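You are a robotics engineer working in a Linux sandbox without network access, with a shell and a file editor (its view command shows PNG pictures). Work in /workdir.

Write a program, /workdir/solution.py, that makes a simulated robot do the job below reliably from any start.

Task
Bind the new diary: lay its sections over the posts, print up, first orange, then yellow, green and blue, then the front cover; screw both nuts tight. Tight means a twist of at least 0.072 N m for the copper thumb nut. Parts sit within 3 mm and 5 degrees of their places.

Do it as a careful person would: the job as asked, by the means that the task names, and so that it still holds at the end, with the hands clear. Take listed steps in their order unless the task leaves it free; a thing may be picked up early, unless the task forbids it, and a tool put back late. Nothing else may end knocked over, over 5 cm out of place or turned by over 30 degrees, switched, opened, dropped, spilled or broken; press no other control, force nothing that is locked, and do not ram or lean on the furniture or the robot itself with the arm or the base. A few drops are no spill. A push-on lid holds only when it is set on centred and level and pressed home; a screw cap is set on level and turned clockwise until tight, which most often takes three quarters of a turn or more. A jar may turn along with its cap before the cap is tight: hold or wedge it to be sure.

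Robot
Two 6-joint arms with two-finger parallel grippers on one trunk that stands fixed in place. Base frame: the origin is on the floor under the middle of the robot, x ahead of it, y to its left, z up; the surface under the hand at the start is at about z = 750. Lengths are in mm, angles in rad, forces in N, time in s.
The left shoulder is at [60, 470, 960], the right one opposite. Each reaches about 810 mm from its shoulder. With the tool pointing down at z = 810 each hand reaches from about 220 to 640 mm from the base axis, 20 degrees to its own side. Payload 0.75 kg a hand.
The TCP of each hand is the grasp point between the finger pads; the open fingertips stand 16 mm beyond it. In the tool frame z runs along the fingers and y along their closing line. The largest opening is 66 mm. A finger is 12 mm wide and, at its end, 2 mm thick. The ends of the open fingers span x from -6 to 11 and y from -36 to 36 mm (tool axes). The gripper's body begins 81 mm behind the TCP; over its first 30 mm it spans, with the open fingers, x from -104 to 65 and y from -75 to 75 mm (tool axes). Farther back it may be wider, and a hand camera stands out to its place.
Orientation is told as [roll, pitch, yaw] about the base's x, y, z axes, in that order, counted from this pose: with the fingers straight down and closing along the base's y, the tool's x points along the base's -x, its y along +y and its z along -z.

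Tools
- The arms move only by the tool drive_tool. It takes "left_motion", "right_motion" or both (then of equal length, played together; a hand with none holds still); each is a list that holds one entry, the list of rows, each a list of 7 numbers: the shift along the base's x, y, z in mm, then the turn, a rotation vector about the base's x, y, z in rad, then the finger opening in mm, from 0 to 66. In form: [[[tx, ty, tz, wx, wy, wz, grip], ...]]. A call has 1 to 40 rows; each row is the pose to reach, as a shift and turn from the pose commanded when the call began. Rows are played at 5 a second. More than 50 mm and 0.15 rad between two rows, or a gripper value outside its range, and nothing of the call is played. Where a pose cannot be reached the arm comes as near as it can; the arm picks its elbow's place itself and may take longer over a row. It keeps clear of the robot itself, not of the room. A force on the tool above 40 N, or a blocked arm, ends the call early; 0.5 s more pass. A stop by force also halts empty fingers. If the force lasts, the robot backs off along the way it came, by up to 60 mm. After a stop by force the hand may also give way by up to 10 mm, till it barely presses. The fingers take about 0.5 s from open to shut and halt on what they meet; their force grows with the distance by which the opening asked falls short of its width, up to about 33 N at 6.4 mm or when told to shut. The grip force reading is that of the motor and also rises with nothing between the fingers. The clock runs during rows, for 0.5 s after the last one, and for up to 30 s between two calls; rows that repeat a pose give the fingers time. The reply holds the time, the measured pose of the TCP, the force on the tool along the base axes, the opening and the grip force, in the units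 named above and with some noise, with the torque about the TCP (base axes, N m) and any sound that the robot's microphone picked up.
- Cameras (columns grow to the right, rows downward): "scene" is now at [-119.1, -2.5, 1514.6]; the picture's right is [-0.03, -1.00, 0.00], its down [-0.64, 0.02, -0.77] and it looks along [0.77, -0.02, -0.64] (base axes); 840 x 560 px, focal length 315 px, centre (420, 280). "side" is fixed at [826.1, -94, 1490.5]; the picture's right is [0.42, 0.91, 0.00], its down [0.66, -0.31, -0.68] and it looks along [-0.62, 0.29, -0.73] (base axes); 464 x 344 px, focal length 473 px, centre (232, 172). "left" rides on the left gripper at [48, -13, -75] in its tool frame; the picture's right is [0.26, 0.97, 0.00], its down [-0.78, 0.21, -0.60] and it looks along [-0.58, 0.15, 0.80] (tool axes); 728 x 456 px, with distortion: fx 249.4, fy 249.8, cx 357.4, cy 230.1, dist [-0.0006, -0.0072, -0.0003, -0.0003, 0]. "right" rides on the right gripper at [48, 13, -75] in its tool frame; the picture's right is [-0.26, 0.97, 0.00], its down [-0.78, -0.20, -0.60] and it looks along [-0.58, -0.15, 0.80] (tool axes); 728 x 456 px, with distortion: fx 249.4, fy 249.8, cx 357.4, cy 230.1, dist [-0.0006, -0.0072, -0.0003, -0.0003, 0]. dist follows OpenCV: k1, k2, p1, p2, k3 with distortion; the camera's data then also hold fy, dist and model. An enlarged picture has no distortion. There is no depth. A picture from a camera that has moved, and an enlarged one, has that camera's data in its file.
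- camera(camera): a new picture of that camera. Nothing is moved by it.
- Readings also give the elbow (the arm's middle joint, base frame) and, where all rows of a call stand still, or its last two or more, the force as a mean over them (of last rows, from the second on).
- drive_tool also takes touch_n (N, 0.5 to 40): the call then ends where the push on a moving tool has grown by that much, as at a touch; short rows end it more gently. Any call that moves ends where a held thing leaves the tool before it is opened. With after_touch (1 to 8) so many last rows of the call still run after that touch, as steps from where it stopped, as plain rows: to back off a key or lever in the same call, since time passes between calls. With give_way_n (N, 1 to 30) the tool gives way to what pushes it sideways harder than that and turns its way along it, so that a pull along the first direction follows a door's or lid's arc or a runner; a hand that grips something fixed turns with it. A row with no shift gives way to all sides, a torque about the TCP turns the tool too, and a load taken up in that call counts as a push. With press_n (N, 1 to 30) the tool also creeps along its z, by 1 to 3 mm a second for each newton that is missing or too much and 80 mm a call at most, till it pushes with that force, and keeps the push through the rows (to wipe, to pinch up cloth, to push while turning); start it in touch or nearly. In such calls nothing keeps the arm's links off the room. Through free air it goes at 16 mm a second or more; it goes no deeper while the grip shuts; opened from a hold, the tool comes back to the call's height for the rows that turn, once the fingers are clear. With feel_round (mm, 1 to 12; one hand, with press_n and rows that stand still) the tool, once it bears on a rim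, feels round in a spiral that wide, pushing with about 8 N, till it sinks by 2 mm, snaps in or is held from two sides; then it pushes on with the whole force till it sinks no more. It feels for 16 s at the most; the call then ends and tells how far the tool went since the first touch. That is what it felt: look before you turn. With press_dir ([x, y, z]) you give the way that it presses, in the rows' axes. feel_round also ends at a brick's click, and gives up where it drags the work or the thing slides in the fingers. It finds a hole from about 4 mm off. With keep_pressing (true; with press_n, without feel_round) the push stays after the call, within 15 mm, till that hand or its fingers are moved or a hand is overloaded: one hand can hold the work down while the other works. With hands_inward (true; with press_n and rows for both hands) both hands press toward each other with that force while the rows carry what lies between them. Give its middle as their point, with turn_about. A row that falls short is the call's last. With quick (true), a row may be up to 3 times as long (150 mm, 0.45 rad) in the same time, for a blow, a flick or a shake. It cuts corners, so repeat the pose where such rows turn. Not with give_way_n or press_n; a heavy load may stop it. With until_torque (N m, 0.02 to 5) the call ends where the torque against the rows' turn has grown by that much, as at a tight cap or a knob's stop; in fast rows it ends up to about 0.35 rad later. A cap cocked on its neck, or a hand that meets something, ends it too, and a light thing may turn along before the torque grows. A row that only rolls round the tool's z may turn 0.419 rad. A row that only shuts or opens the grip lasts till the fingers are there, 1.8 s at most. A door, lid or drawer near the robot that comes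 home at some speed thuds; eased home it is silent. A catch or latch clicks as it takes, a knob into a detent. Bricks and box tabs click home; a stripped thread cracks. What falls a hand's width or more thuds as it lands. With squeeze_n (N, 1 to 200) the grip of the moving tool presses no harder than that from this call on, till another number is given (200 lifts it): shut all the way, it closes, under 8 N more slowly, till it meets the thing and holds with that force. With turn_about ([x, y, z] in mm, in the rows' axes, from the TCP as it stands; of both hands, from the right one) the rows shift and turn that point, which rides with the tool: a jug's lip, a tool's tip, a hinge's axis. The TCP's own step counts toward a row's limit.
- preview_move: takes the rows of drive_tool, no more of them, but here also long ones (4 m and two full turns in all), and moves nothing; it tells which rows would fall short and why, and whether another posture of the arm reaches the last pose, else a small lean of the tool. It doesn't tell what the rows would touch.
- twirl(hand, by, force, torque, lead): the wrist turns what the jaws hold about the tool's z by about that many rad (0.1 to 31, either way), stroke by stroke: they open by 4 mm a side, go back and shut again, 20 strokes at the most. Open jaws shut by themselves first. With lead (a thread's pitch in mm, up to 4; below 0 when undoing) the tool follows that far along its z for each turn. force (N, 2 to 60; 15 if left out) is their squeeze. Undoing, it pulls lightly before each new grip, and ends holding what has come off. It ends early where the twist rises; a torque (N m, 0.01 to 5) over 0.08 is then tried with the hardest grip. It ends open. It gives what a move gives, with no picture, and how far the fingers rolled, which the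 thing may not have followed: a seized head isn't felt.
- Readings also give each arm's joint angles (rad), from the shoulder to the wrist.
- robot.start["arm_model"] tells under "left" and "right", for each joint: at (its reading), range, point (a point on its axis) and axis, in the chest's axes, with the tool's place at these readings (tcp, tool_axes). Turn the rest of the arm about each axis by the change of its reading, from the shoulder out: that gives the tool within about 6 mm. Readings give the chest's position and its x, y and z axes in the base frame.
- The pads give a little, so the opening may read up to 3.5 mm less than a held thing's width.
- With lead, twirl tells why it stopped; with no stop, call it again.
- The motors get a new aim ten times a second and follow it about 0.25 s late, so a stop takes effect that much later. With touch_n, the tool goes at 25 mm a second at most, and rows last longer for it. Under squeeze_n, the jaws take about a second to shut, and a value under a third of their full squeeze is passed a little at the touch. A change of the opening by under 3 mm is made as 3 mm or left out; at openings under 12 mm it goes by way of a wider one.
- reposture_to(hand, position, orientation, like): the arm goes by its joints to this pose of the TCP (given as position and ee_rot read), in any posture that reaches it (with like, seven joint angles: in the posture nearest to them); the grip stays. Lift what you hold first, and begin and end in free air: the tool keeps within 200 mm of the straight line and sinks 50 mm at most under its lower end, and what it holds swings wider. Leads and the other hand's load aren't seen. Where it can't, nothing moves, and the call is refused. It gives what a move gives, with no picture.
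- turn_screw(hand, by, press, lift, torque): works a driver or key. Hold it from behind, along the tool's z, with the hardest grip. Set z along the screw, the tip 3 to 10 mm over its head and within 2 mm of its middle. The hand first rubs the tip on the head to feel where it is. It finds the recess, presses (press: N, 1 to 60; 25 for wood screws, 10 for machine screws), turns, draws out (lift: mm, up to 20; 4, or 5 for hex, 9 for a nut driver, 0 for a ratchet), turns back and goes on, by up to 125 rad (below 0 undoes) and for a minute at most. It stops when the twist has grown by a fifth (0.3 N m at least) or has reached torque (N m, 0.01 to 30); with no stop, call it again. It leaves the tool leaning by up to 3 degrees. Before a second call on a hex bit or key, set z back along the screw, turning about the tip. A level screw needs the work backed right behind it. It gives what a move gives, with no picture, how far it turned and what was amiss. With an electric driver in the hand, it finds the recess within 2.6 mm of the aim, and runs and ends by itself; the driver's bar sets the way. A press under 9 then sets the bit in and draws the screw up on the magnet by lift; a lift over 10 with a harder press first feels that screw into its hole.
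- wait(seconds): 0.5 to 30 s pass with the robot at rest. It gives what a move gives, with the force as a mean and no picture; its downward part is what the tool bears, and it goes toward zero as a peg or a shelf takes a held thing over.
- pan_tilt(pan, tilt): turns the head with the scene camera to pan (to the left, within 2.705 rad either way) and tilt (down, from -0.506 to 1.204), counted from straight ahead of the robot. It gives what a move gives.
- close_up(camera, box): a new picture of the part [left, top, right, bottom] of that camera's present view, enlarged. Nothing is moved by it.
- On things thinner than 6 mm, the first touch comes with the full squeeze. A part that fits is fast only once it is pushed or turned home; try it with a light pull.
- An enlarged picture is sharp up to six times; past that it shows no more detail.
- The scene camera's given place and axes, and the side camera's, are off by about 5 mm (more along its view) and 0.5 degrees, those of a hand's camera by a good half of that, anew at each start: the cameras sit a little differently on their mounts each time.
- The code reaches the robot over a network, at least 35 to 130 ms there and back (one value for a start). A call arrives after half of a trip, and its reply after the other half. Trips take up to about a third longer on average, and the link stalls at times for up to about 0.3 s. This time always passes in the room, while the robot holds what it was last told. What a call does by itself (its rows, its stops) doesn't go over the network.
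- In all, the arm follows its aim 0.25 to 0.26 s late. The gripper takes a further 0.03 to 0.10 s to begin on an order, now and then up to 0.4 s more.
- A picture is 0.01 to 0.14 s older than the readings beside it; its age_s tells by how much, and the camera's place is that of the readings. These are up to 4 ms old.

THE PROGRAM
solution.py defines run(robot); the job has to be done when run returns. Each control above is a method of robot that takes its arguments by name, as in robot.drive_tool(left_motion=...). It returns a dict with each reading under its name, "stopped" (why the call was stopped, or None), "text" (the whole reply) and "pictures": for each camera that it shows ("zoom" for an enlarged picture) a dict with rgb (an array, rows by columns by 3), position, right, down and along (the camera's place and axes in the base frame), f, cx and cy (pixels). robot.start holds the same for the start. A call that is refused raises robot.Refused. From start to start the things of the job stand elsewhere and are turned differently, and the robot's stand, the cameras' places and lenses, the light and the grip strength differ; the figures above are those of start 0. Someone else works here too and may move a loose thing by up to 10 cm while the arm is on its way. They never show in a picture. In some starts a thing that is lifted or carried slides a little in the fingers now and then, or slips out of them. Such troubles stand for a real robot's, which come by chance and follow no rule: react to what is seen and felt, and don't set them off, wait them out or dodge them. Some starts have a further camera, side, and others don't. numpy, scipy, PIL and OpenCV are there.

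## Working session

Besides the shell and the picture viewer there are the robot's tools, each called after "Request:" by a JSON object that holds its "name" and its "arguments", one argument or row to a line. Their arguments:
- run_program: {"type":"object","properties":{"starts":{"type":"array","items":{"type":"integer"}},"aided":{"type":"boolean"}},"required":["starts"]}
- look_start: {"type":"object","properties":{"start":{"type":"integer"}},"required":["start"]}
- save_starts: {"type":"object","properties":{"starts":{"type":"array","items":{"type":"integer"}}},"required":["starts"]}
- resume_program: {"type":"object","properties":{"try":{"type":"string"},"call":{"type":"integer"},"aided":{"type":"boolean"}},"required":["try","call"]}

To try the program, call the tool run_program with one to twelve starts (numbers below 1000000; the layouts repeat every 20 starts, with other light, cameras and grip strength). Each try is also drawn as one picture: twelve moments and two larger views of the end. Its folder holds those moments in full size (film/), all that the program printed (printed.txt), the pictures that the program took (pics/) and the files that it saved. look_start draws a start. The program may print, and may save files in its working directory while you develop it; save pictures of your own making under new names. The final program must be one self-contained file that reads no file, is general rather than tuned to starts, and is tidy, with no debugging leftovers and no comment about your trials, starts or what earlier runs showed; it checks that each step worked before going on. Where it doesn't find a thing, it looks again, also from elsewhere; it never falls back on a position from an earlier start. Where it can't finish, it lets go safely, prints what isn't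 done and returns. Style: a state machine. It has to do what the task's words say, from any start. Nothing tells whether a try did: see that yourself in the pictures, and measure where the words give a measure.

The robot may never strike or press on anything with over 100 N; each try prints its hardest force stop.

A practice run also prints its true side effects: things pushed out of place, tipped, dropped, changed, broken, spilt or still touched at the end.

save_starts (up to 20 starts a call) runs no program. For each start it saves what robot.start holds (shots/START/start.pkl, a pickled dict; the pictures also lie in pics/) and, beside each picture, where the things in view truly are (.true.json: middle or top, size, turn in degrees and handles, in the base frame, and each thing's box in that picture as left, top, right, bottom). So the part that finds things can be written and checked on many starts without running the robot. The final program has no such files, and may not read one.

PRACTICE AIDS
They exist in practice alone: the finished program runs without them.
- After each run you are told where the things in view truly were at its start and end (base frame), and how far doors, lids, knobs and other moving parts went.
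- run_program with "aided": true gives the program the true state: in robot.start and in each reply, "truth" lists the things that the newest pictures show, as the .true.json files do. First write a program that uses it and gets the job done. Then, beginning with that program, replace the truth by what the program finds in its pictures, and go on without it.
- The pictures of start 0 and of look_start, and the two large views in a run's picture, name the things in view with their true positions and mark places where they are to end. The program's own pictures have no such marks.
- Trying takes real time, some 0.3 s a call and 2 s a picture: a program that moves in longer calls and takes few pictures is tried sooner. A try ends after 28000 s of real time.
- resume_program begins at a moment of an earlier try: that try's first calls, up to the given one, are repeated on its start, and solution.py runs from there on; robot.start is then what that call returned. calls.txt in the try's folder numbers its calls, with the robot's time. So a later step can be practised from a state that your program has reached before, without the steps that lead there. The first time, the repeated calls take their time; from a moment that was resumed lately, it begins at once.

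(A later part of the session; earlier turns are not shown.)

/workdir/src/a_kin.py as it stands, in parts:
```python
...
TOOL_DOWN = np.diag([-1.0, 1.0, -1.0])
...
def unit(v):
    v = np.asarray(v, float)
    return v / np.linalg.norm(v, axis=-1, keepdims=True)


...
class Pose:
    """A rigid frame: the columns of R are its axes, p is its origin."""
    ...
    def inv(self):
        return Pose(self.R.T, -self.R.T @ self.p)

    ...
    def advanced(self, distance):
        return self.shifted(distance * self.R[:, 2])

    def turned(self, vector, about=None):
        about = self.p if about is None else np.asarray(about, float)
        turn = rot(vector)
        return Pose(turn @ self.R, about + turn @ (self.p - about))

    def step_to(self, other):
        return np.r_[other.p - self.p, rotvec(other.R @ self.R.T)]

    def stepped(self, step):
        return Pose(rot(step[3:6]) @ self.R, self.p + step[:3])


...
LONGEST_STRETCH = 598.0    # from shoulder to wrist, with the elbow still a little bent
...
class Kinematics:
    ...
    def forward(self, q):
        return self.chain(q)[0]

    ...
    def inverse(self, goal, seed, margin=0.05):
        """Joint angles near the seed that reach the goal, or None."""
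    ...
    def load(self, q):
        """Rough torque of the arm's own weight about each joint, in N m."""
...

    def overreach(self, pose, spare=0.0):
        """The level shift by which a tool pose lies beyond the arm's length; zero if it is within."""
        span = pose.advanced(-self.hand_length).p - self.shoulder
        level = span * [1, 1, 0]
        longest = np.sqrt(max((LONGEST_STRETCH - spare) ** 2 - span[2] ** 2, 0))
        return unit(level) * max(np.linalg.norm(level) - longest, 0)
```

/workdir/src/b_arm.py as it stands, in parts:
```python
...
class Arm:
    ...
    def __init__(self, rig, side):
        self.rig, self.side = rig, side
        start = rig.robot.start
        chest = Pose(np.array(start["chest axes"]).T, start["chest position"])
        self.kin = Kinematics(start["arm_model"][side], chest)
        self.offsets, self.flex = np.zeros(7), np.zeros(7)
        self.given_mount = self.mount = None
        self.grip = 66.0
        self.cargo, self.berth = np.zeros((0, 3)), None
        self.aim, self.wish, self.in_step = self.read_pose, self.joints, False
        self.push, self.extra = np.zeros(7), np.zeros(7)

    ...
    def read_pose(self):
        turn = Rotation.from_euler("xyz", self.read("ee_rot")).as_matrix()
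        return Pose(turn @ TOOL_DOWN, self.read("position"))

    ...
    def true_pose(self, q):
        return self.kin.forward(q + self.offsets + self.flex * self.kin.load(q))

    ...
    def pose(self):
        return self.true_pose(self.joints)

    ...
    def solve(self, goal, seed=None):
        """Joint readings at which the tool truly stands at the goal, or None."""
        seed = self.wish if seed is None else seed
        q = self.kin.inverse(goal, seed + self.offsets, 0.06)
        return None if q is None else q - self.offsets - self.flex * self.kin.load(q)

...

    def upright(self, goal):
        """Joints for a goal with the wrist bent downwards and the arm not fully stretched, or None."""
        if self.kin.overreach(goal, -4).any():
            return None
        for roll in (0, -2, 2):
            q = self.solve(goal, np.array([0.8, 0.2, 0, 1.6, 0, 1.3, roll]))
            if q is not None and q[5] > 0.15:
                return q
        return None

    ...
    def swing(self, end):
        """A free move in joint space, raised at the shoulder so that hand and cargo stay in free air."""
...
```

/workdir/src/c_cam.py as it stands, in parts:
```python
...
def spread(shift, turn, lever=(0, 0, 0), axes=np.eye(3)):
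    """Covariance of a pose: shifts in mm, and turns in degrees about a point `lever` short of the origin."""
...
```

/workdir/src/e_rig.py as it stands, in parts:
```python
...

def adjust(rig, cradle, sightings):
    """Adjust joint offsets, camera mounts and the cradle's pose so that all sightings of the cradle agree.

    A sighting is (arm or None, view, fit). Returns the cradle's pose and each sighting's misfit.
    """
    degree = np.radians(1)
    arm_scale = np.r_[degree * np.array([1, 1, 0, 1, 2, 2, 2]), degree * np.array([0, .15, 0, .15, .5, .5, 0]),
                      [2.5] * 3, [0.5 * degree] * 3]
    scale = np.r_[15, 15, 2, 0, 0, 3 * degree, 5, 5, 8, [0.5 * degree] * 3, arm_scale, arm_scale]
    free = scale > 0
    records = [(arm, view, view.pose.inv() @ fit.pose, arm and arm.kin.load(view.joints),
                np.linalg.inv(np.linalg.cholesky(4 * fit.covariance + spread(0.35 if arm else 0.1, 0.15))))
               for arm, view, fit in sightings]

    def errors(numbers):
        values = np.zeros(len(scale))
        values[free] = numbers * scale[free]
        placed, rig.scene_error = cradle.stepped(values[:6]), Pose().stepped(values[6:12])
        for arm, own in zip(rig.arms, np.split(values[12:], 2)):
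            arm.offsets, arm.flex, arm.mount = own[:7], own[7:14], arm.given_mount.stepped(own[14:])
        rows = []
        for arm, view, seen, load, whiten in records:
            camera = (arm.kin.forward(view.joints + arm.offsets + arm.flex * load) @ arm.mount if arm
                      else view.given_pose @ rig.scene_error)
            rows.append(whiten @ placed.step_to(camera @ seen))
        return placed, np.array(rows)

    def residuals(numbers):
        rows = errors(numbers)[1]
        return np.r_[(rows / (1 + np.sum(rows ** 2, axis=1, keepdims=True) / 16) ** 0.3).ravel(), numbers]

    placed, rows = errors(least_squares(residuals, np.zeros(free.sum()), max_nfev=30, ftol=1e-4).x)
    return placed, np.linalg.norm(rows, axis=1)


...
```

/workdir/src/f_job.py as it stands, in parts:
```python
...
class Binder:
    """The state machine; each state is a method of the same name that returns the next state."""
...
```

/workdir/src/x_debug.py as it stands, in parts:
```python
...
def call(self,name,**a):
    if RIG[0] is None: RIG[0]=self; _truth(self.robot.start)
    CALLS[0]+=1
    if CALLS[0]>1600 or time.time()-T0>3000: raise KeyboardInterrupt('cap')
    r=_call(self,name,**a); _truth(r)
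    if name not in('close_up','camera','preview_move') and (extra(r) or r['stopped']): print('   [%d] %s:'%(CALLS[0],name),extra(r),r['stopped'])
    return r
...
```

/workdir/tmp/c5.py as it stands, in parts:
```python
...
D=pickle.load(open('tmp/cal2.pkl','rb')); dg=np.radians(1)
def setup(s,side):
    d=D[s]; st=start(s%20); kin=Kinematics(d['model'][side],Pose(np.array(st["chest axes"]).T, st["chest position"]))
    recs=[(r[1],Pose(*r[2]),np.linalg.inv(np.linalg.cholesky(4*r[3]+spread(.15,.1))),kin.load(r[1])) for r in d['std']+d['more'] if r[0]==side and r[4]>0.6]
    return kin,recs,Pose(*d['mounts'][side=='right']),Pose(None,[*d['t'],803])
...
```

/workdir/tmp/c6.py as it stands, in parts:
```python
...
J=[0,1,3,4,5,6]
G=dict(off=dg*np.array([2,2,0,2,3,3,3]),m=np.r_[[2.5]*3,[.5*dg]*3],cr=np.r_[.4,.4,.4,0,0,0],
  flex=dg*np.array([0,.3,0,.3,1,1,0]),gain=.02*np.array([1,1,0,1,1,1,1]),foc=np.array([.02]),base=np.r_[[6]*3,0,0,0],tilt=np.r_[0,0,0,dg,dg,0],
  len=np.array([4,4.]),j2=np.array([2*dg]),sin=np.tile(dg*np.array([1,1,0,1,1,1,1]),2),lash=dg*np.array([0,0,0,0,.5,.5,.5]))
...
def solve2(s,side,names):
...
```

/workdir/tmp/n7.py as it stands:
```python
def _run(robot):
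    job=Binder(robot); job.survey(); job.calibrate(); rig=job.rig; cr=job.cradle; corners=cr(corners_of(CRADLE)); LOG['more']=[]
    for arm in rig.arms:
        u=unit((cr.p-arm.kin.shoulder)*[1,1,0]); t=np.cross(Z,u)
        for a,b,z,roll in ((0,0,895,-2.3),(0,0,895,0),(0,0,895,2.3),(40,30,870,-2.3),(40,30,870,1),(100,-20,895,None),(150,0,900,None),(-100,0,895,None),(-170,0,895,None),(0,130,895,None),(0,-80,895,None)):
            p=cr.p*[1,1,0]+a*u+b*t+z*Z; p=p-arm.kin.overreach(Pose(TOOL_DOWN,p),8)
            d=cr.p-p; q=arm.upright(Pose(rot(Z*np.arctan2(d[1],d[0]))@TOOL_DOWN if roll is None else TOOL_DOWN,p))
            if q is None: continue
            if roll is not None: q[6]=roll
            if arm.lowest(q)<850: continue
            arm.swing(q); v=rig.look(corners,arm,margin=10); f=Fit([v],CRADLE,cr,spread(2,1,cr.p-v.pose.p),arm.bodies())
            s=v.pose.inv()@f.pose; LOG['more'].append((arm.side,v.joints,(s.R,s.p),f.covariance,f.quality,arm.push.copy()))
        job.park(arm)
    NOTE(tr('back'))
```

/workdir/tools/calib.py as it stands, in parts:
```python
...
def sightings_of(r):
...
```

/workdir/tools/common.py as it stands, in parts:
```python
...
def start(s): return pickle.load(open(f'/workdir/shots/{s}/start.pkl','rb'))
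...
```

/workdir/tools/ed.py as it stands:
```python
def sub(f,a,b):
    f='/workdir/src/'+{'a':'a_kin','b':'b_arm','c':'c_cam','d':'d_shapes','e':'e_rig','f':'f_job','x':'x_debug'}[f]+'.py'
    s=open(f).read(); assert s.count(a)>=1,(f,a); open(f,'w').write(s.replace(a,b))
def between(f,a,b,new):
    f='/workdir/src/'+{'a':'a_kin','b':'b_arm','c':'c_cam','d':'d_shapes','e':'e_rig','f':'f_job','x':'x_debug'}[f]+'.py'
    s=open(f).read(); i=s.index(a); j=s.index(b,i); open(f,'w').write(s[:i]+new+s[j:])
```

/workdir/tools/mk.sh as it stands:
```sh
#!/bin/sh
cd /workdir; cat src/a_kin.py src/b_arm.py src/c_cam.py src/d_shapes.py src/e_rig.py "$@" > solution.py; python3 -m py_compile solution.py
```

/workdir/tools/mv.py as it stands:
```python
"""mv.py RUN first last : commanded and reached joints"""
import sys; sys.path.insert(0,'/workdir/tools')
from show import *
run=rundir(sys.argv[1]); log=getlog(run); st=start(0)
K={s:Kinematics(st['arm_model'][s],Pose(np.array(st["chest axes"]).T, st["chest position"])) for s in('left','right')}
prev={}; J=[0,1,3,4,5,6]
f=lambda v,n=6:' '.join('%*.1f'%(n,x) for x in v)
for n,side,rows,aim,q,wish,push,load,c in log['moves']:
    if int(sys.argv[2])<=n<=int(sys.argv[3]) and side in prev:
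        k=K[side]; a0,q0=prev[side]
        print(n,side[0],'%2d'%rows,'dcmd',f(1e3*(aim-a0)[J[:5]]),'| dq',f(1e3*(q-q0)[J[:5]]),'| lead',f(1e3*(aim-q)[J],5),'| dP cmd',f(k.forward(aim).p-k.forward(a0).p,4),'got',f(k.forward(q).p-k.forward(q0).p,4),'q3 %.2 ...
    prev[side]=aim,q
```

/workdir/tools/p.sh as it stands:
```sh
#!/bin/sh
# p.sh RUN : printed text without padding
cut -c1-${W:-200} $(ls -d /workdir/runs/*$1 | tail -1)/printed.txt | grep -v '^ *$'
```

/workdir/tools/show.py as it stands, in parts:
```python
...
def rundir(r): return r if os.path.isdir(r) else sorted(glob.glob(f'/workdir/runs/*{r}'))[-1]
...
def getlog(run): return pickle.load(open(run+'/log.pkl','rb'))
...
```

```bash
cd /workdir && cat > tmp/c7.py <<'E'
import sys; sys.path.insert(0,'/workdir/tmp')
from c6 import *
for s in D:
    for side in('left','right'):
        kin,recs,m0,cr=setup(s,side); P=kin.points
        c,p=solve2(s,side,['flex','base','tilt']); t=kin.tool.inv()
        print(s,side[0],'sh',P[0].round(1),P[1].round(1),'L',np.linalg.norm([P[3]-P[1],P[5]-P[3]],axis=1),'wrist in tool',t(P[5]).round(1),t(P[6]).round(1),'| base',p['base'][:3].round(1),(p['tilt'][3:5]/dg).round(2),'off',(p['off'][J]/dg).round(1),'flex',(p['flex'][J[1:5]]/dg).round(2))
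print(D[32]['model']['left']['at'], start(12)['left_joint angles'], start(12)['chest position'])
E
python3 tmp/c7.py; sed -n 12,16p runs/027_start32/calls.txt | cut -c1-300
```

```text
45 l sh [ 60.3 470.  912. ] [ 60.3 470.  960. ] L [305.81 299.97] wrist in tool [  -0.     0.1 -199.7] [ -0.   0. -95.] | base [ 3.4 -1.5 -3.5] [ 0.11 -0.03] off [-0.8  0.1  0.4  2.2 -1.1  1.3] flex [-0.   -0.06  0.01  0.09]
45 r sh [  60.1 -470.   911.9] [  60.1 -470.   960. ] L [305.83 300.  ] wrist in tool [  -0.1   -0.  -199.8] [ -0.  -0. -95.] | base [ 4.6 -0.8 -1.6] [-0.21  0.06] off [ 0.6  0.5 -0.2 -1.7 -1.2  1. ] flex [-0.02  0.03  0.3   0.1 ]
32 l sh [ 60.1 469.9 912. ] [ 60.1 469.9 960. ] L [305.83 300.05] wrist in tool [  -0.1   -0.  -199.7] [  0.   0. -95.] | base [16.3 -5.5 -3.8] [ 0.27 -0.16] off [-1.3  0.9 -0.7  3.8 -3.   1. ] flex [-0.04 -0.09  0.41  0.06]
32 r sh [  60.1 -470.1  911.9] [  60.1 -470.1  960. ] L [305.88 299.99] wrist in tool [  -0.    -0.  -199.8] [  0.1  -0.1 -95. ] | base [-0.6 -4.2  1.1] [ 0.41 -0.13] off [ 1.  -0.7  0.5 -3.5 -0.4 -3.7] flex [ 0.02 -0.02 -0.2  -0.07]
29 l sh [ 60.2 470.  911.8] [ 60.2 470.  959.9] L [305.83 300.02] wrist in tool [  -0.1   -0.  -199.7] [  0.   -0.1 -95. ] | base [ 2.  -0.  -3.1] [0.16 0.07] off [ 0.5  0.8 -0.3 -1.4 -0.2 -0.3] flex [-0.03 -0.03  0.29  0.02]
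29 r sh [  60.  -470.   911.9] [  60.  -470.   959.9] L [305.85 299.98] wrist in tool [  -0.    -0.  -199.7] [  0.1  -0.1 -95. ] | base [-4.2  0.3  1.2] [-0.32  0.3 ] off [-0.5  0.3 -0.1  1.7  1.5 -1.4] flex [ 0.01 -0.05  0.11 -0.11]
36 l sh [ 59.9 470.  912. ] [ 59.9 470.  960. ] L [305.86 300.03] wrist in tool [  -0.1   -0.1 -199.7] [  0.   -0.1 -95. ] | base [ 2.3  0.1 -3.5] [-0.46 -0.7 ] off [ 1.3  0.1 -0.6 -3.5 -0.7  0.7] flex [-0.03 -0.   -0.03 -0.15]
36 r sh [  59.9 -470.   911.9] [  59.9 -470.   960. ] L [305.85 300.  ] wrist in tool [  -0.1   -0.1 -199.7] [ -0.  -0. -95.] | base [0.8 0.8 1.5] [-0.08 -0.32] off [-0.8 -0.4 -0.3  2.5 -0.1  0.6] flex [ 0.    0.06 -0.33 -0.43]
[0.68539, 0.04782, 0.00017, 1.41808, -0.00052, 1.69681, 0.68277] [0.607, 0.023, 0.0, 1.429, 0.0, 1.71, 0.606] [0.1, -0.1, 960.0]
12 22.7 s drive_tool
13 22.9 s close_up
14 28.9 s drive_tool
15 29.0 s close_up
16 33.6 s drive_tool
```

```bash
cd /workdir && cat > tmp/c7.py <<'E'
import sys; sys.path.insert(0,'/workdir/tmp')
from c6 import *
G['flex']=G['flex']*0.15
for s in D:
    for side in('left','right'):
        kin,recs,m0,cr=setup(s,side)
        c,p=solve2(s,side,['flex','base','tilt']); c1,_=solve2(s,side,['base']); c2,_=solve2(s,side,['base','tilt'])
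        C=cr.stepped(p['cr']+p['base']).turned(p['tilt'][3:],kin.points[0]); B=cr@C.inv()
        f=lambda q:((B@kin.forward(q+p['off']+p['flex']*kin.load(q))).p-kin.forward(q).p).round(1)
        q2=kin.inverse(Pose(TOOL_DOWN,[400,200 if side=='left' else -200,810]),kin.at)
        print(s,side[0],'%.0f %.0f %.0f'%(c,c2,c1),'start',f(kin.at),'work',f(q2),'m',p['m'][:3].round(1),(p['m'][3:]/dg).round(1))
E
python3 tmp/c7.py
```

```text
45 l 57 57 59 start [-1.5 -2.3  2.2] work [-1.5 -0.2  2.6] m [1.4 1.4 1.3] [ 0.1  0.1 -0.1]
45 r 48 50 54 start [-1.3  3.9  0.4] work [-1.2  3.7  0.2] m [ 2.  -0.7 -5.6] [ 0.4 -0.1  0.1]
32 l 86 98 117 start [-7.4 -7.   4.7] work [-4.3 -4.4  3.5] m [-1.7  0.3 -0.6] [-0.2 -0.1 -0. ]
32 r 42 43 49 start [ 3.5  3.2 -1.1] work [ 1.7  2.2 -0.4] m [ 0.1 -0.4 -0.9] [-0.1  0.1 -0.1]
29 l 64 67 69 start [ 1.1 -0.7  1.2] work [-0.1 -1.   0.7] m [-2.7  1.5  0.1] [-0.  -0.1 -0. ]
29 r 33 35 42 start [ 0.1 -2.7  1. ] work [ 1.  -2.   0.4] m [0.1 1.2 1.1] [-0.  -0.  -0.1]
36 l 81 82 114 start [ 3.7 -3.3  2.6] work [ 1.7 -4.4  1.6] m [-1.   0.3  1.6] [-0.2 -0.1 -0. ]
36 r 44 46 61 start [-1.7  0.5  1.9] work [-0.2  1.   1.2] m [-2.6 -0.9  4.1] [-0.1 -0.4  0. ]
```

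```bash
cd /workdir && cp -r src tmp/keep/src_v2 && PYTHONPATH=tools python3 - <<'E'
from ed import *
between('a','''
    def overreach(self''','''
        return unit(level) * max''','')
sub('a','''
        return unit(level) * max(np.linalg.norm(level) - longest, 0)
''','')
sub('b',"self.offsets, self.flex = np.zeros(7), np.zeros(7)","self.base, self.offsets, self.flex = Pose(), np.zeros(7), np.zeros(7)")
sub('b',"return self.kin.forward(q + self.offsets + self.flex * self.kin.load(q))","return self.base @ self.kin.forward(q + self.offsets + self.flex * self.kin.load(q))")
sub('b',"q = self.kin.inverse(goal, seed + self.offsets, 0.06)","q = self.kin.inverse(self.base.inv() @ goal, seed + self.offsets, 0.06)")
sub('b','''    def upright(self, goal):''','''    def overreach(self, pose, spare=0.0):
        """The level shift by which a tool pose lies beyond the arm's length; zero if it is within."""
        span = pose.advanced(-self.kin.hand_length).p - self.base(self.kin.shoulder)
        level = span * [1, 1, 0]
        longest = np.sqrt(max((LONGEST_STRETCH - spare) ** 2 - span[2] ** 2, 0))
        return unit(level) * max(np.linalg.norm(level) - longest, 0)

    def upright(self, goal):''')
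sub('b',"kin.overreach","overreach"); sub('f',"kin.overreach","overreach")
between('e','def adjust(','    def residuals','''def adjust(rig, cradle, sightings):
    """Adjust the arms' errors, the camera mounts and the cradle's pose so that all sightings of the cradle agree.

    A sighting is (arm or None, view, fit). Returns the cradle's pose and each sighting's misfit.
    """
    degree = np.radians(1)
    arm_scale = np.r_[degree * np.array([1, 1, 0, 1, 2.5, 2, 2]), degree * np.array([0, .04, 0, .04, .15, .15, 0]),
                      2, 2, 3, [0.3 * degree] * 3, 3, 3, 3, 0.4 * degree, 0.4 * degree, 0]
    scale = np.r_[30, 30, 2, 0, 0, 3 * degree, 5, 5, 8, [0.5 * degree] * 3, arm_scale, arm_scale]
    free = scale > 0
    records = [(arm, view, view.pose.inv() @ fit.pose, arm and arm.kin.load(view.joints),
                np.linalg.inv(np.linalg.cholesky(4 * fit.covariance + spread(0.2, 0.12))))
               for arm, view, fit in sightings]
    # The readings are nearly right where the hands usually work.
    usual = [arm.kin.inverse(Pose(TOOL_DOWN, [400, 0.4 * arm.kin.shoulder[1], 810]), arm.kin.at) for arm in rig.arms]

    def errors(numbers):
        values = np.zeros(len(scale))
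        values[free] = numbers * scale[free]
        placed, rig.scene_error = cradle.stepped(values[:6]), Pose().stepped(values[6:12])
        for arm, q, own in zip(rig.arms, usual, np.split(values[12:], 2)):
            arm.base, arm.offsets, arm.flex, arm.mount = Pose(), own[:7], own[7:14], arm.given_mount.stepped(own[14:20])
            arm.base = Pose(None, arm.kin.forward(q).p).stepped(own[20:]) @ Pose(None, -arm.true_pose(q).p)
        rows = []
        for arm, view, seen, load, whiten in records:
            camera = (arm.base @ arm.kin.forward(view.joints + arm.offsets + arm.flex * load) @ arm.mount if arm
                      else view.given_pose @ rig.scene_error)
            rows.append(whiten @ placed.step_to(camera @ seen))
        return placed, np.array(rows)

''')
E
tail -5 src/a_kin.py; cat > tmp/c8.py <<'E'
import sys,time; sys.path.insert(0,'/workdir/tools')
from calib import *
for r,t in (('026_start25',(455,-46.6)),('026_start31',(305,-146.6)),('027_start45',(455,-46.6)),('027_start32',(355,-96.6)),('027_start29',(405,-146.6)),('027_start36',(455,-146.6))):
    rig,cr,sights,log=sightings_of(r); t0=time.time(); c,mis=adjust(rig,cr,sights)
    print(r,c.p-[*t,803],'max',mis.max().round(1),'mz',[(a.given_mount.step_to(a.mount)[:3]).round(1) for a in rig.arms],'%.1fs'%(time.time()-t0))
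    for a in rig.arms:
        E=[c.step_to(a.true_pose(m[1])@a.mount@Pose(*m[2]))[:3] for m in log.get('more',[]) if m[0]==a.side]
        if E: print('   ',a.side,'mean',np.mean(E,0),'sd',np.std(E,0))
    if '25' in r:
        for m in log['moves']:
            if m[0] in(382,383,412,413,414,431,446,461,476): print(m[0],getattr(rig,m[1]).true_pose(m[4]).p-[0,0,c.p[2]-803],m[4][3].round(2))
E
python3 tmp/c8.py
```

```text
        for last, mass, centre in ((1, 0.8, (points[1] + points[3]) / 2), (3, 0.7, (points[3] + points[5]) / 2),
                                   (6, 0.8, tool([-10, 0, -120]))):
            arm = (centre - points)[:last + 1] / 1000
            torque[:last + 1] += 9.81 * mass * (arm[:, 0] * axes[:last + 1, 1] - arm[:, 1] * axes[:last + 1, 0])
        return torque
026_start25 [ 0.22 -0.97 -0.72] max 2.0 mz [array([-1.9, -1.6,  0.9]), array([-2.5, -1. , -0.8])] 2.1s
382 [350.8  286.59 769.27] 2.12
383 [350.59 287.36 769.36] 2.12
412 [340.92  33.88 767.91] 0.79
413 [341.02  33.88 767.91] 0.79
414 [338.18  37.01 767.73] 0.78
431 [466.26 -40.25 849.69] 0.46
446 [465.57 -41.45 849.15] 0.45
461 [463.66 -41.25 849.52] 0.44
476 [468.53 -41.56 848.24] 0.34
026_start31 [-3.    1.52 -0.28] max 2.7 mz [array([-3.2, -0.6,  3.3]), array([-1.6,  2.7,  0.8])] 1.6s
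027_start45 [ 1.04 -2.47 -0.91] max 3.4 mz [array([1.4, 1.3, 1. ]), array([ 2. , -1.1, -5.3])] 1.9s
    left mean [ 0.09 -0.08  0.06] sd [0.25 0.23 0.16]
    right mean [ 0.05 -0.15 -0.01] sd [0.29 0.2  0.21]
027_start32 [-0.77  1.56 -1.02] max 2.2 mz [array([-1.7,  0.8, -0.8]), array([ 0. , -0.3, -0.8])] 1.8s
    left mean [ 0.99 -0.12 -0.22] sd [0.37 0.22 0.37]
    right mean [ 0.26 -0.4   0.15] sd [0.19 0.18 0.32]
027_start29 [-0.68  2.8  -0.11] max 3.1 mz [array([-2.4,  1.2, -0.6]), array([-0. ,  1.2,  1.4])] 2.1s
    left mean [ 0.02 -0.42  0.25] sd [0.32 0.44 0.62]
    right mean [ 0.08 -0.17  0.15] sd [0.21 0.21 0.24]
027_start36 [-0.69  3.07 -0.69] max 3.8 mz [array([-1.2,  0.4,  0.4]), array([-2.8, -1.1,  4.8])] 1.7s
    left mean [ 0.33 -0.4  -0.13] sd [0.76 0.56 0.56]
    right mean [-0.14 -0.27  0.18] sd [0.17 0.21 0.18]
```

```bash
cd /workdir && cat > tmp/c9.py <<'E'
import sys; sys.path.insert(0,'/workdir/tools')
from show import *
for r in ('026_start25','026_start31','027_start45','027_start32','027_start29','027_start36'):
    L=getlog(rundir(r))['moves']
    for side in('left','right'):
        M=[m for m in L if m[1]==side and m[2]>4 and m[0]<400]; out=[]
        for j in(0,1,3):
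            y=np.array([(m[3]-m[4])[j] for m in M]); A=np.array([[m[6][j],-m[7][j]] for m in M]); k=np.abs(A[:,0])>.99
            x=np.linalg.lstsq(A[k],y[k],rcond=1e-3)[0]; out.append('st %.1f sag %.1f rms %.1f'%(*(1e3*x),1e3*np.std(A[k]@x-y[k])))
        print(r[4:],side[0],len(M),' | '.join(out))
E
python3 tmp/c9.py; python3 tools/mv.py 026_start25 403 431 | cut -c1-9,118-
```

```text
start25 l 65 st 6.4 sag 0.0 rms 2.3 | st 9.4 sag 2.9 rms 3.8 | st 8.9 sag 3.3 rms 3.1
start25 r 70 st 5.2 sag 0.0 rms 1.7 | st 10.9 sag 3.0 rms 3.4 | st 8.1 sag 2.8 rms 4.1
start31 l 76 st 4.4 sag 0.0 rms 2.6 | st 9.9 sag 2.6 rms 5.9 | st 6.6 sag 3.7 rms 9.5
start31 r 68 st 4.7 sag 0.0 rms 4.0 | st 8.9 sag 2.9 rms 4.6 | st 6.7 sag 3.1 rms 4.7
start45 l 22 st 5.6 sag 0.0 rms 1.5 | st 11.8 sag 2.9 rms 3.4 | st 6.9 sag 2.2 rms 3.8
start45 r 22 st 6.0 sag 0.0 rms 1.4 | st 9.0 sag 3.1 rms 4.9 | st 6.7 sag 2.0 rms 5.9
start32 l 22 st 4.5 sag 0.0 rms 1.6 | st 11.1 sag 3.0 rms 3.0 | st 4.9 sag 1.9 rms 3.9
start32 r 21 st 5.0 sag 0.0 rms 1.7 | st 9.6 sag 2.8 rms 2.9 | st 7.9 sag 2.4 rms 3.8
start29 l 20 st 5.1 sag 0.0 rms 2.3 | st 11.0 sag 2.9 rms 5.1 | st 7.5 sag 3.3 rms 7.0
start29 r 21 st 4.2 sag 0.0 rms 2.1 | st 10.0 sag 2.7 rms 3.0 | st 7.9 sag 2.9 rms 3.7
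start36 l 19 st 5.6 sag 0.0 rms 1.2 | st 9.1 sag 2.8 rms 4.5 | st 2.3 sag 2.9 rms 7.8
start36 r 21 st 4.3 sag 0.0 rms 2.1 | st 10.2 sag 2.7 rms 2.9 | st 7.3 sag 2.8 rms 3.2
403 r  5 .5   7.3   8.5 | dP cmd -1.9  1.8 -19.0 got -2.3  1.5 -19.1 q3 0.81
404 r  1 .9  12.2   7.5 | dP cmd -0.1  1.0 -1.5 got -0.7 -0.9 -3.6 q3 0.81
405 r  1 .5   8.5   7.4 | dP cmd -0.3  1.4 -1.4 got -0.7 -1.0 -3.0 q3 0.81
406 r  1 .2   1.9   6.8 | dP cmd -0.7  0.9 -1.1 got  0.2  0.4  0.1 q3 0.80
407 r  1 .2   1.3   6.0 | dP cmd -0.8  0.6 -1.1 got -0.3  0.3  0.0 q3 0.80
408 r  1 .4   4.6   4.7 | dP cmd -0.6  0.3 -1.2 got  0.1  0.1 -0.0 q3 0.80
409 r  1 .5  -2.1   3.9 | dP cmd -0.6  0.2 -1.2 got  0.1  0.1  0.0 q3 0.79
410 r  1 .6  -2.2   5.9 | dP cmd -0.7  0.1 -1.1 got -0.0 -0.0 -0.0 q3 0.79
411 r  1 .6  -2.2   5.9 | dP cmd -0.7  0.1 -1.2 got  0.0  0.0 -0.0 q3 0.79
412 r  1 .3  -6.9   5.2 | dP cmd -0.7  0.1 -1.2 got -0.0  0.1  0.1 q3 0.79
413 r  1 .3  -7.1   5.4 | dP cmd -0.7  0.1 -1.2 got  0.1 -0.0 -0.0 q3 0.79
414 r  3 .5  -3.6   4.1 | dP cmd  0.0  0.0  0.0 got -2.8  3.1 -0.2 q3 0.78
415 r  9 .4  10.1   1.1 | dP cmd  0.7  1.5 50.0 got -5.1 -2.4 22.4 q3 0.77
416 r  8 .0  -1.1  -2.4 | dP cmd -1.7 -2.9 95.8 got  1.8  3.4 111.4 q3 0.48
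418 r 64 .4 -14.0  -6.9 | dP cmd 122.8 -89.6 15.1 got 116.8 -85.5  8.9 q3 0.46
419 r  4 .7 -11.5  -4.5 | dP cmd  7.0  7.3 -36.1 got  7.7  8.1 -28.2 q3 0.46
421 r  6 .1 -28.1  -4.2 | dP cmd  5.1  1.7 -26.1 got  2.5  0.9 -27.4 q3 0.45
422 r  1 .8   2.1  -4.6 | dP cmd  2.1 -1.0 -1.5 got  2.6  0.0 -4.5 q3 0.47
423 r  1 .2  -8.7  -3.5 | dP cmd -0.7 -1.9  7.7 got  0.2 -3.1  0.0 q3 0.47
424 r  1 .2   1.3  -3.2 | dP cmd -1.5  3.5  2.8 got  0.1  0.0 -0.5 q3 0.48
425 r  1 .2  -3.8  -3.7 | dP cmd -2.0  2.6  1.9 got  0.2  0.5  2.6 q3 0.48
426 r  1 .2   7.8  -3.6 | dP cmd -0.8  0.4 -4.0 got -0.7 -0.5 -0.7 q3 0.50
427 r  1 .2   5.1  -3.4 | dP cmd -0.5  0.6 -5.5 got  1.3  2.0  3.2 q3 0.48
428 r  1 .3   9.2  -3.6 | dP cmd -2.6 -2.1 -5.9 got -1.7 -1.3 -3.6 q3 0.50
429 r  1 .8  -8.8  -4.4 | dP cmd  1.6  1.8  0.1 got -0.1  0.6 -1.3 q3 0.47
430 r  1 .3  -7.7  -4.5 | dP cmd  0.6 -0.3 -3.1 got  0.7  0.4 -0.2 q3 0.46
431 r  1 .2  -5.0  -1.6 | dP cmd -0.0 -0.3 -3.2 got  1.3  1.0 -0.3 q3 0.46
```

```bash
cd /workdir && python3 tools/mv.py 026_start25 421 446 | cut -c1-112; python3 tools/mv.py 026_start25 376 395 | cut -c1-112
```

```text
421 r  6 dcmd   -4.2   42.7    3.3   -0.1  -43.8 | dq   -2.2   50.9   -8.7    0.5  -27.3 | lead  -8.0 -30.7  22.
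422 r  1 dcmd   -3.7    6.2   -7.3    0.0   -0.0 | dq   -3.0   -5.0   24.6   -0.7  -30.2 | lead  -8.8 -19.5  -9.
423 r  1 dcmd   -1.5  -24.2   21.9   -0.0   -0.2 | dq   -4.1    0.2   -0.1    0.6   10.6 | lead  -6.1 -43.9  12.
424 r  1 dcmd    5.9   -1.2   -7.1    0.0   -0.1 | dq   -0.1   -5.8   13.1   -0.0  -10.1 | lead  -0.1 -39.3  -8.
425 r  1 dcmd    5.6   -2.3   -1.7    0.0   -0.0 | dq    0.3   -0.8   -7.2    0.0    5.1 | lead   5.2 -40.8  -2.
426 r  1 dcmd    1.5    8.0   -2.4    0.0    0.1 | dq    0.3   -9.5   21.1   -0.0  -11.5 | lead   6.4 -23.3 -26.
427 r  1 dcmd    1.3   12.6   -6.6    0.0    0.2 | dq    1.5    2.7  -16.2   -2.1    2.9 | lead   6.2 -13.4 -16.
428 r  1 dcmd    0.7    1.6   16.6   -0.0    0.0 | dq    0.5   -1.8   15.7   -0.0   -4.0 | lead   6.3 -10.1 -15.
429 r  1 dcmd    0.2    8.5  -17.1   -0.0    0.0 | dq    0.4   17.2  -29.6    1.4   18.0 | lead   6.2 -18.8  -3.
430 r  1 dcmd   -1.1    8.2   -5.8    0.0    0.1 | dq    0.1    2.4   -4.2   -1.4   -1.1 | lead   5.0 -13.0  -4.
431 r  1 dcmd   -0.3    6.6   -2.4   -0.0    0.0 | dq   -1.1    4.6   -8.2    2.1   -2.7 | lead   5.8 -11.0   1.
432 r  5 dcmd   -0.0    7.6  -61.7   -0.1   58.1 | dq    1.1    5.4  -11.8   -1.4   31.8 | lead   4.7  -8.9 -48.
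433 r  2 dcmd    0.0  -24.4   49.6   -0.1  -35.3 | dq    0.1   -4.9   10.4    0.0  -15.4 | lead   4.7 -28.4  -9.
434 r  1 dcmd   -1.1   -1.1  -14.3    0.0   -0.0 | dq   -0.0   -1.7  -12.9    0.0    4.7 | lead   3.7 -27.7 -11.
435 r  1 dcmd   -1.1   20.4    5.3   -0.0    0.2 | dq    0.6   -0.4   13.5   -1.5   -8.9 | lead   1.9  -7.0 -19.
436 r  1 dcmd   -1.3  -11.6    4.7   -0.0   -0.0 | dq   -0.2    3.7   -8.2   -0.0   11.6 | lead   0.9 -22.3  -6.
437 r  1 dcmd   -0.6   11.9  -14.2   -0.0    0.0 | dq    0.3    3.0   -7.9    0.1   -7.9 | lead   0.0 -13.4 -12.
438 r  1 dcmd   -1.6  -22.1   20.7    0.0   -0.1 | dq   -0.3   -2.8    6.8    1.4    7.4 | lead  -1.3 -32.7   1.
439 r  1 dcmd   -2.1   10.8  -15.8    0.0    0.1 | dq   -0.4   -1.8   -4.7    0.1   -6.2 | lead  -2.9 -20.1  -9.
440 r  1 dcmd   -1.1   -3.9   17.5    0.0   -0.1 | dq    1.3   -8.0   29.1    2.7   -7.0 | lead  -5.3 -16.1 -21.
441 r  1 dcmd   -2.9    9.4  -19.4    0.0   -0.0 | dq   -0.4   11.2  -21.9   -2.1   12.8 | lead  -7.9 -17.9 -18.
442 r  1 dcmd   -1.2    1.3   -5.9   -0.0   -0.1 | dq   -0.8   -3.7    9.2    0.0  -12.5 | lead  -8.3 -12.9 -33.
443 r  1 dcmd   -0.6  -18.9    5.4    0.0    0.3 | dq   -0.1    0.9   -2.1   -0.0    1.2 | lead  -8.8 -32.7 -26.
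444 r  1 dcmd   -0.4   25.1  -10.1   -0.0   -0.3 | dq   -0.7   -5.3    9.9    0.1   -7.3 | lead  -8.5  -2.2 -46.
445 r  1 dcmd    0.2    8.0   -5.1    0.0   -0.0 | dq   -0.6    5.9  -10.7   -0.0    4.7 | lead  -7.6  -0.2 -40.
446 r  1 dcmd    1.8    6.8   -2.9   -0.0    0.1 | dq   -0.6    1.0   -2.1    1.4   -0.3 | lead  -5.2   5.6 -41.
377 l  5 dcmd    1.5   56.7   -6.8    0.1  -53.8 | dq    3.3   61.5  -13.3   -1.8  -47.2 | lead   2.5  -7.9  -0.
378 l  1 dcmd    0.5    6.8    5.3    0.0    0.0 | dq    0.5    4.3    8.2   -1.3   -5.3 | lead   2.5  -5.5  -3.
379 l  1 dcmd    0.3    2.3  -13.2   -0.0   -0.0 | dq   -0.5    2.9   -2.2    2.7    4.0 | lead   3.2  -6.1 -14.
380 l  1 dcmd   -0.3    0.8   -3.9    0.0    0.0 | dq    0.7    2.7   -3.7    4.6   -0.4 | lead   2.3  -7.9 -14.
381 l  1 dcmd   -6.2   -8.7    0.6    0.0   -0.0 | dq   -0.7   -0.7   -1.0    1.5   -4.7 | lead  -3.2 -15.9 -12.
382 l  1 dcmd   -4.9  -11.5   13.7    0.0   -0.0 | dq   -1.5   -2.2    1.1   -4.1    4.8 | lead  -6.6 -25.2  -0.
383 l  3 dcmd   -0.0    0.0   -0.0    0.0    0.0 | dq   -1.4   -0.0   -0.5   -0.4    4.0 | lead  -5.2 -25.2   0.
384 l  9 dcmd    0.0 -108.9  -24.5   -0.6  125.9 | dq   -1.2 -108.3   -9.9   -0.9  120.7 | lead  -4.0 -25.8 -14.
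385 l  8 dcmd   -0.0 -222.2 -121.9   -0.8  342.9 | dq    1.4 -225.4 -115.1    2.4  343.4 | lead  -5.4 -22.6 -21.
386 l 24 dcmd  444.8  568.4 -879.8    0.6  311.8 | dq  432.7  555.6 -883.7   -0.8  312.4 | lead   6.7  -9.8 -17.
387 l 16 dcmd    0.0  188.4  166.8   -0.1 -347.5 | dq   -0.0  186.9  155.4    0.4 -347.7 | lead   6.7  -8.3  -5.
388 l  1 dcmd    1.3    7.0   -9.8   -0.0   -0.0 | dq   -0.3    9.0    3.2    1.5   -3.7 | lead   8.3 -10.3 -18.
389 l  1 dcmd    2.2    5.0   -8.0    0.0    0.0 | dq    2.7    6.0   -9.0   -1.6    0.1 | lead   7.8 -11.3 -17.
390 l  1 dcmd    0.5    0.3   11.5   -0.0    0.0 | dq    2.0    5.3   -1.9   -3.2    8.0 | lead   6.4 -16.3  -4.
391 l  1 dcmd   -0.9   -9.1   -4.3   -0.0    0.0 | dq    0.2   -0.1    0.5    1.6    0.9 | lead   5.2 -25.3  -9.
392 l  1 dcmd   -3.0   -6.9   -7.5    0.0   -0.0 | dq   -0.1    0.1   -2.3    1.5   -3.6 | lead   2.4 -32.4 -14.
393 l  1 dcmd   -4.0   -5.9    9.8    0.0   -0.0 | dq    0.4    0.6   -1.3   -0.8   -5.7 | lead  -2.1 -38.9  -3.
394 l  1 dcmd   -3.6   -4.6   10.2   -0.0   -0.0 | dq   -1.3   -3.6    9.3    0.7    4.9 | lead  -4.3 -39.9  -2.
395 l  1 dcmd   -0.5   -0.2  -14.7    0.0    0.0 | dq    0.7   -0.0   -7.3   -0.6    5.3 | lead  -5.5 -40.1  -9.
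```

```bash
cd /workdir && cat > tmp/n8.py <<'E'

def _run(robot):
    job=Binder(robot); a=job.right; rig=job.rig; J=[0,1,3,4,5]
    q=a.upright(Pose(TOOL_DOWN,[400,-30,900])); a.swing(q); print(q)
    f=lambda v,n=6:' '.join('%*.1f'%(n,x) for x in v)
    def step(dq,rows,waits):
        q0=a.joints; p0=a.read_pose.p; c0=a.kin.inverse(a.aim,q0,-.1)
        poses=[a.kin.forward(c0+np.array(dq)*1e-3*(i+1)/rows) for i in range(rows)]
        rig.call('drive_tool',right_motion=[[[*map(float,a.aim.step_to(p)),66.0] for p in poses]]); a.aim=poses[-1]
        s='%-22s r%d dq'%([dq[j] for j in J[:3]],rows)+f(1e3*(a.joints-q0)[J])+' dP'+f(a.read_pose.p-p0,5)
        for i in range(waits): rig.call('wait',seconds=0.5); s+=' |'+f(a.read_pose.p-p0,5)
        print(s)
    step([0]*7,1,3); step([0]*7,1,1); step([0]*7,1,1)
    for rows in(1,5):
        for d in (4,4,4,4,4,-16,-4,-4,-4,-4,16): step([0,d,0,0,0,0,0],rows,2)
    for rows in(1,5):
        for d in (4,4,4,4,4,-12,-4,-4,-4,12): step([0,0,0,d,0,0,0],rows,2)
E
tools/mk.sh src/f_job.py src/x_debug.py tmp/n8.py
```

```text
(no output)
```

Request:
{"name": "run_program", "arguments": {
  "starts": [25],
  "aided": true
}}

```text
start 25: the program ran to its end; ended at 156 s after 136 calls; force stops 0; side effects: none; picture: runs/028_start25/film.png
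truly, at the start (base frame, mm): orange diary section middle [455.0, 172.0, 810.0], turned -90.0 degrees; yellow diary section middle [455.0, 286.0, 810.0], turned -90.0 degrees; green diary section middle [455.0, 134.0, 810.0], turned -90.0 degrees; blue diary section middle [455.0, 248.0, 810.0], turned -90.0 degrees; front cover middle [455.0, 210.0, 812.0], turned 90.0 degrees; copper thumb nut middle [348.0, 286.0, 755.0], turned 15.0 degrees; copper thumb nut middle [570.0, 218.0, 755.0], turned 26.0 degrees; back cover middle [455.0, -47.0, 816.0], turned -90.0 degrees; binding cradle middle [455.0, -46.0, 776.0], turned -90.0 degrees; red travel brush middle [427.0, 498.0, 811.0], turned -90.0 degrees; blue travel brush middle [483.0, 498.0, 811.0], turned -90.0 degrees; letter sorter middle [455.0, 210.0, 770.0], turned -90.0 degrees; brush holder middle [455.0, 498.0, 753.0], turned -90.0 degrees; swatch card middle [632.0, 25.0, 750.0], turned -79.0 degrees; january card middle [624.0, -105.0, 750.0], turned -98.0 degrees; water pot lid middle [570.0, 488.0, 745.0], turned -90.0 degrees
truly, at the end (base frame, mm): orange diary section middle [455.0, 172.0, 810.0], turned -90.0 degrees; yellow diary section middle [455.0, 286.0, 810.0], turned -90.0 degrees; green diary section middle [455.0, 134.0, 810.0], turned -90.0 degrees; blue diary section middle [455.0, 248.0, 810.0], turned -90.0 degrees; front cover middle [455.0, 210.0, 812.0], turned 90.0 degrees; copper thumb nut middle [348.0, 286.0, 755.0], turned 15.0 degrees; copper thumb nut middle [570.0, 218.0, 755.0], turned 26.0 degrees; back cover middle [455.0, -47.0, 816.0], turned -90.0 degrees; binding cradle middle [455.0, -46.0, 776.0], turned -90.0 degrees; january card middle [624.0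, -105.0, 750.0], turned -98.0 degrees; letter sorter middle [455.0, 210.0, 770.0], turned -90.0 degrees; swatch card middle [632.0, 25.0, 750.0], turned -79.0 degrees; red travel brush middle [427.0, 498.0, 811.0], turned -90.0 degrees; blue travel brush middle [483.0, 498.0, 811.0], turned -90.0 degrees; rubber stamp middle [660.0, 140.0, 781.0], turned -59.0 degrees; brush holder middle [455.0, 498.0, 753.0], turned -90.0 degrees
```

```bash
cd /workdir && tools/p.sh 028_start25
```

```text
[0.91 0.8  0.   0.85 0.   1.49 0.91]
[0, 0, 0]              r1 dq   0.2    1.8   -1.7   -1.2    1.5 dP  0.1  -0.1  -0.5 | -0.1  -0.2  -0.7 | -0.1  -0.3  -1.0 | -0.1  -0.5  -1.2
[0, 0, 0]              r1 dq   0.2    2.4   -3.5   -1.2    2.7 dP  0.2   0.0  -0.3 |  0.2   0.0  -0.5
[0, 0, 0]              r1 dq  -0.8    1.2   -1.9    1.6    1.9 dP  0.1  -0.1  -0.1 |  0.1  -0.2  -0.2
[0, 4, 0]              r1 dq   0.5    1.4    0.7   -1.2   -0.6 dP -0.1  -0.1  -1.0 | -0.6  -1.3  -2.2 | -0.5  -1.3  -2.2
[0, 4, 0]              r1 dq   0.6    1.8   -0.3   -1.2    0.1 dP -0.1   0.0  -0.9 |  0.0   0.0  -1.0 |  0.0   0.0  -1.1
[0, 4, 0]              r1 dq  -0.6    1.7   -0.2    0.4   -3.7 dP  0.6   0.4  -0.9 | -0.1  -0.4  -3.0 |  0.0  -0.4  -3.0
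[0, 4, 0]              r1 dq   0.0    1.9   -3.3   -0.2   -0.1 dP  0.4   0.5  -0.1 |  0.5   0.3  -0.2 |  0.5   0.2  -0.4
[0, 4, 0]              r1 dq  -0.3    5.3    2.3   -0.2    2.4 dP -0.7  -1.2  -3.6 | -0.6  -1.1  -3.7 | -0.5  -1.1  -3.7
[0, -16, 0]            r1 dq   0.5    1.0   -1.5   -0.5   -3.7 dP  0.5   0.9  -0.1 |  0.6   1.0  -0.1 |  0.6   0.9   0.0
[0, -4, 0]             r1 dq  -0.7   -1.1    1.7    1.6    0.6 dP -0.2  -0.4   0.1 | -0.1  -0.4   0.3 |  0.2  -0.4   0.6
[0, -4, 0]             r1 dq   0.6    0.3   -2.2   -1.7    5.7 dP -0.4  -0.5   0.5 | -0.5  -0.5   0.5 | -0.4  -0.5   0.8
[0, -4, 0]             r1 dq  -0.1   -1.3    1.7   -0.0   -0.4 dP -0.1  -0.2   0.2 | -0.1  -0.3   1.1 |  0.1  -0.2   1.4
[0, -4, 0]             r1 dq   0.2   -2.7   -0.5   -0.0   -8.2 dP  1.1   1.6   1.6 |  1.1   1.6   1.7 |  1.1   1.5   1.9
[0, 16, 0]             r1 dq  -0.3   -2.6    5.6   -0.3    0.6 dP -0.6  -1.1  -0.2 | -0.5  -1.1  -0.2 | -0.5  -1.1  -0.2
[0, 4, 0]              r5 dq  -0.3   -1.1    3.0   -0.5   -6.1 dP  0.6   0.3  -0.3 |  0.6   0.3  -0.4 |  0.6   0.3  -0.5
[0, 4, 0]              r5 dq  -0.5    2.0   -2.0    3.6    0.3 dP -0.2   0.5  -0.5 | -0.2   0.4  -0.6 | -0.2   0.3  -0.7
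[0, 4, 0]              r5 dq  -0.3    4.6   -0.7    0.3   10.3 dP -1.3  -1.8  -2.3 | -1.2  -1.7  -2.2 | -1.1  -1.6  -2.1
[0, 4, 0]              r5 dq  -0.1    0.0    2.5    0.5   -9.7 dP  0.8   1.1  -0.8 |  0.8   1.0  -0.9 |  0.9   1.0  -1.0
[0, 4, 0]              r5 dq  -0.0    1.7    2.5    0.4   -1.4 dP -0.3  -0.3  -1.7 | -0.3  -0.4  -1.8 | -0.3  -0.4  -2.0
[0, -16, 0]            r5 dq  -0.2    1.6   -4.2   -2.5    5.8 dP  0.3  -0.6   0.4 |  0.4  -0.5   0.5 |  0.4  -0.5   0.7
[0, -4, 0]             r5 dq   0.2   -1.1    1.7   -0.4   -3.4 dP  0.2   0.3   0.1 |  0.2   0.3   0.2 |  0.1   0.2   0.2
[0, -4, 0]             r5 dq  -0.5   -0.7   -6.3    0.3    9.8 dP -0.1  -0.5   2.3 |  0.2   0.0   2.5 |  0.2   0.0   2.6
[0, -4, 0]             r5 dq  -0.3   -0.2   -0.3    1.3   -1.1 dP  0.1   0.3   0.2 |  0.2   0.4   0.4 |  0.2   0.4   0.7
[0, -4, 0]             r5 dq  -0.1    2.4   -8.2   -3.2    3.3 dP  1.2   0.4   1.1 |  0.9   0.3   0.9 |  0.9   0.2   1.0
[0, 16, 0]             r5 dq  -0.3   -2.6   17.0    2.8  -14.7 dP -0.8  -0.4  -3.6 | -0.8  -0.4  -3.6 | -0.8  -0.5  -3.6
[0, 0, 4]              r1 dq   0.2   -0.9    2.5   -0.7    4.2 dP -0.8  -1.1  -0.2 | -0.8  -1.1  -0.1 | -0.7  -1.1   0.0
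[0, 0, 4]              r1 dq   0.5   -0.5    1.0   -1.6   -1.7 dP  0.1   0.1   0.0 |  0.2   0.2  -0.5 |  0.1   0.1  -0.5
[0, 0, 4]              r1 dq  -0.3    0.7    3.1    0.3   -1.0 dP -0.3  -0.5  -1.3 | -0.4  -0.6  -1.3 | -0.5  -0.6  -1.3
[0, 0, 4]              r1 dq   0.4   -0.4    3.9    1.3    6.3 dP -1.7  -1.4  -0.9 | -1.7  -1.4  -0.8 | -1.6  -1.4  -0.8
[0, 0, 4]              r1 dq   0.1    1.1   -2.1    0.0    1.0 dP  0.1   0.2   0.0 |  0.0   0.1  -0.1 |  0.0   0.1  -0.1
[0, 0, -12]            r1 dq  -0.0    0.7   -5.4   -0.2    3.3 dP  0.4   0.4   1.2 |  0.6   0.5   1.5 |  0.6   0.6   1.6
[0, 0, -4]             r1 dq  -0.5    0.9   -6.1   -0.0    5.2 dP  0.4   0.1   1.3 |  0.6   0.2   1.5 |  0.7   0.3   1.7
[0, 0, -4]             r1 dq   0.5    0.7    1.6   -1.2  -12.1 dP  1.2   1.6  -0.9 |  1.2   1.6  -0.8 |  1.2   1.6  -0.7
[0, 0, -4]             r1 dq   0.0   -0.4   -1.5    0.5    6.1 dP -0.6  -0.6   0.7 | -0.5  -0.5   0.9 | -0.4  -0.4   1.1
[0, 0, 12]             r1 dq  -0.3   -1.3    6.2   -0.0   -4.8 dP -0.1  -0.4  -1.1 | -0.2  -0.5  -1.2 | -0.3  -0.6  -1.2
[0, 0, 4]              r5 dq   0.1   -0.3    0.8    0.0   -0.6 dP -0.1   0.0  -0.1 | -0.1   0.0  -0.2 | -0.2  -0.1  -0.3
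[0, 0, 4]              r5 dq   0.4    0.5    6.9   -1.8   -5.0 dP -0.3  -0.6  -2.3 | -0.4  -0.7  -2.3 | -0.5  -0.8  -2.4
[0, 0, 4]              r5 dq   0.8   -0.8   -4.1    1.3   14.7 dP -1.7  -1.1   1.7 | -1.7  -1.0   1.8 | -1.6  -1.0   1.8
[0, 0, 4]              r5 dq   0.2   -0.6    3.7   -0.3   -5.9 dP  0.2   0.3  -0.8 |  0.2   0.2  -1.0 |  0.1   0.2  -1.1
[0, 0, 4]              r5 dq  -0.3   -1.1   10.1   -0.0   -9.0 dP -0.2  -0.5  -2.4 | -0.3  -0.6  -2.6 | -0.3  -0.7  -2.7
[0, 0, -12]            r5 dq  -0.5    1.4  -11.6   -0.6   11.0 dP  0.6   0.1   2.7 |  0.7   0.2   2.9 |  0.8   0.3   3.0
[0, 0, -4]             r5 dq   0.6   -0.3   -0.3   -2.7   -4.1 dP  0.7   0.6   0.2 |  0.4   0.8   0.3 |  0.5   0.9   0.4
[0, 0, -4]             r5 dq  -0.4   -0.2   -6.3   -0.0    6.5 dP  0.3   0.0   2.0 |  0.4   0.2   2.2 |  0.4   0.3   2.3
[0, 0, -4]             r5 dq  -0.3    0.5   -1.8    1.9   -6.1 dP  0.8   1.4   0.2 |  0.8   1.5   0.3 |  0.8   1.6   0.4
[0, 0, 12]             r5 dq  -0.1   -0.9   13.6    2.7   -8.0 dP -1.3  -0.9  -3.5 | -1.3  -1.1  -3.6 | -1.4  -1.2  -3.7
```

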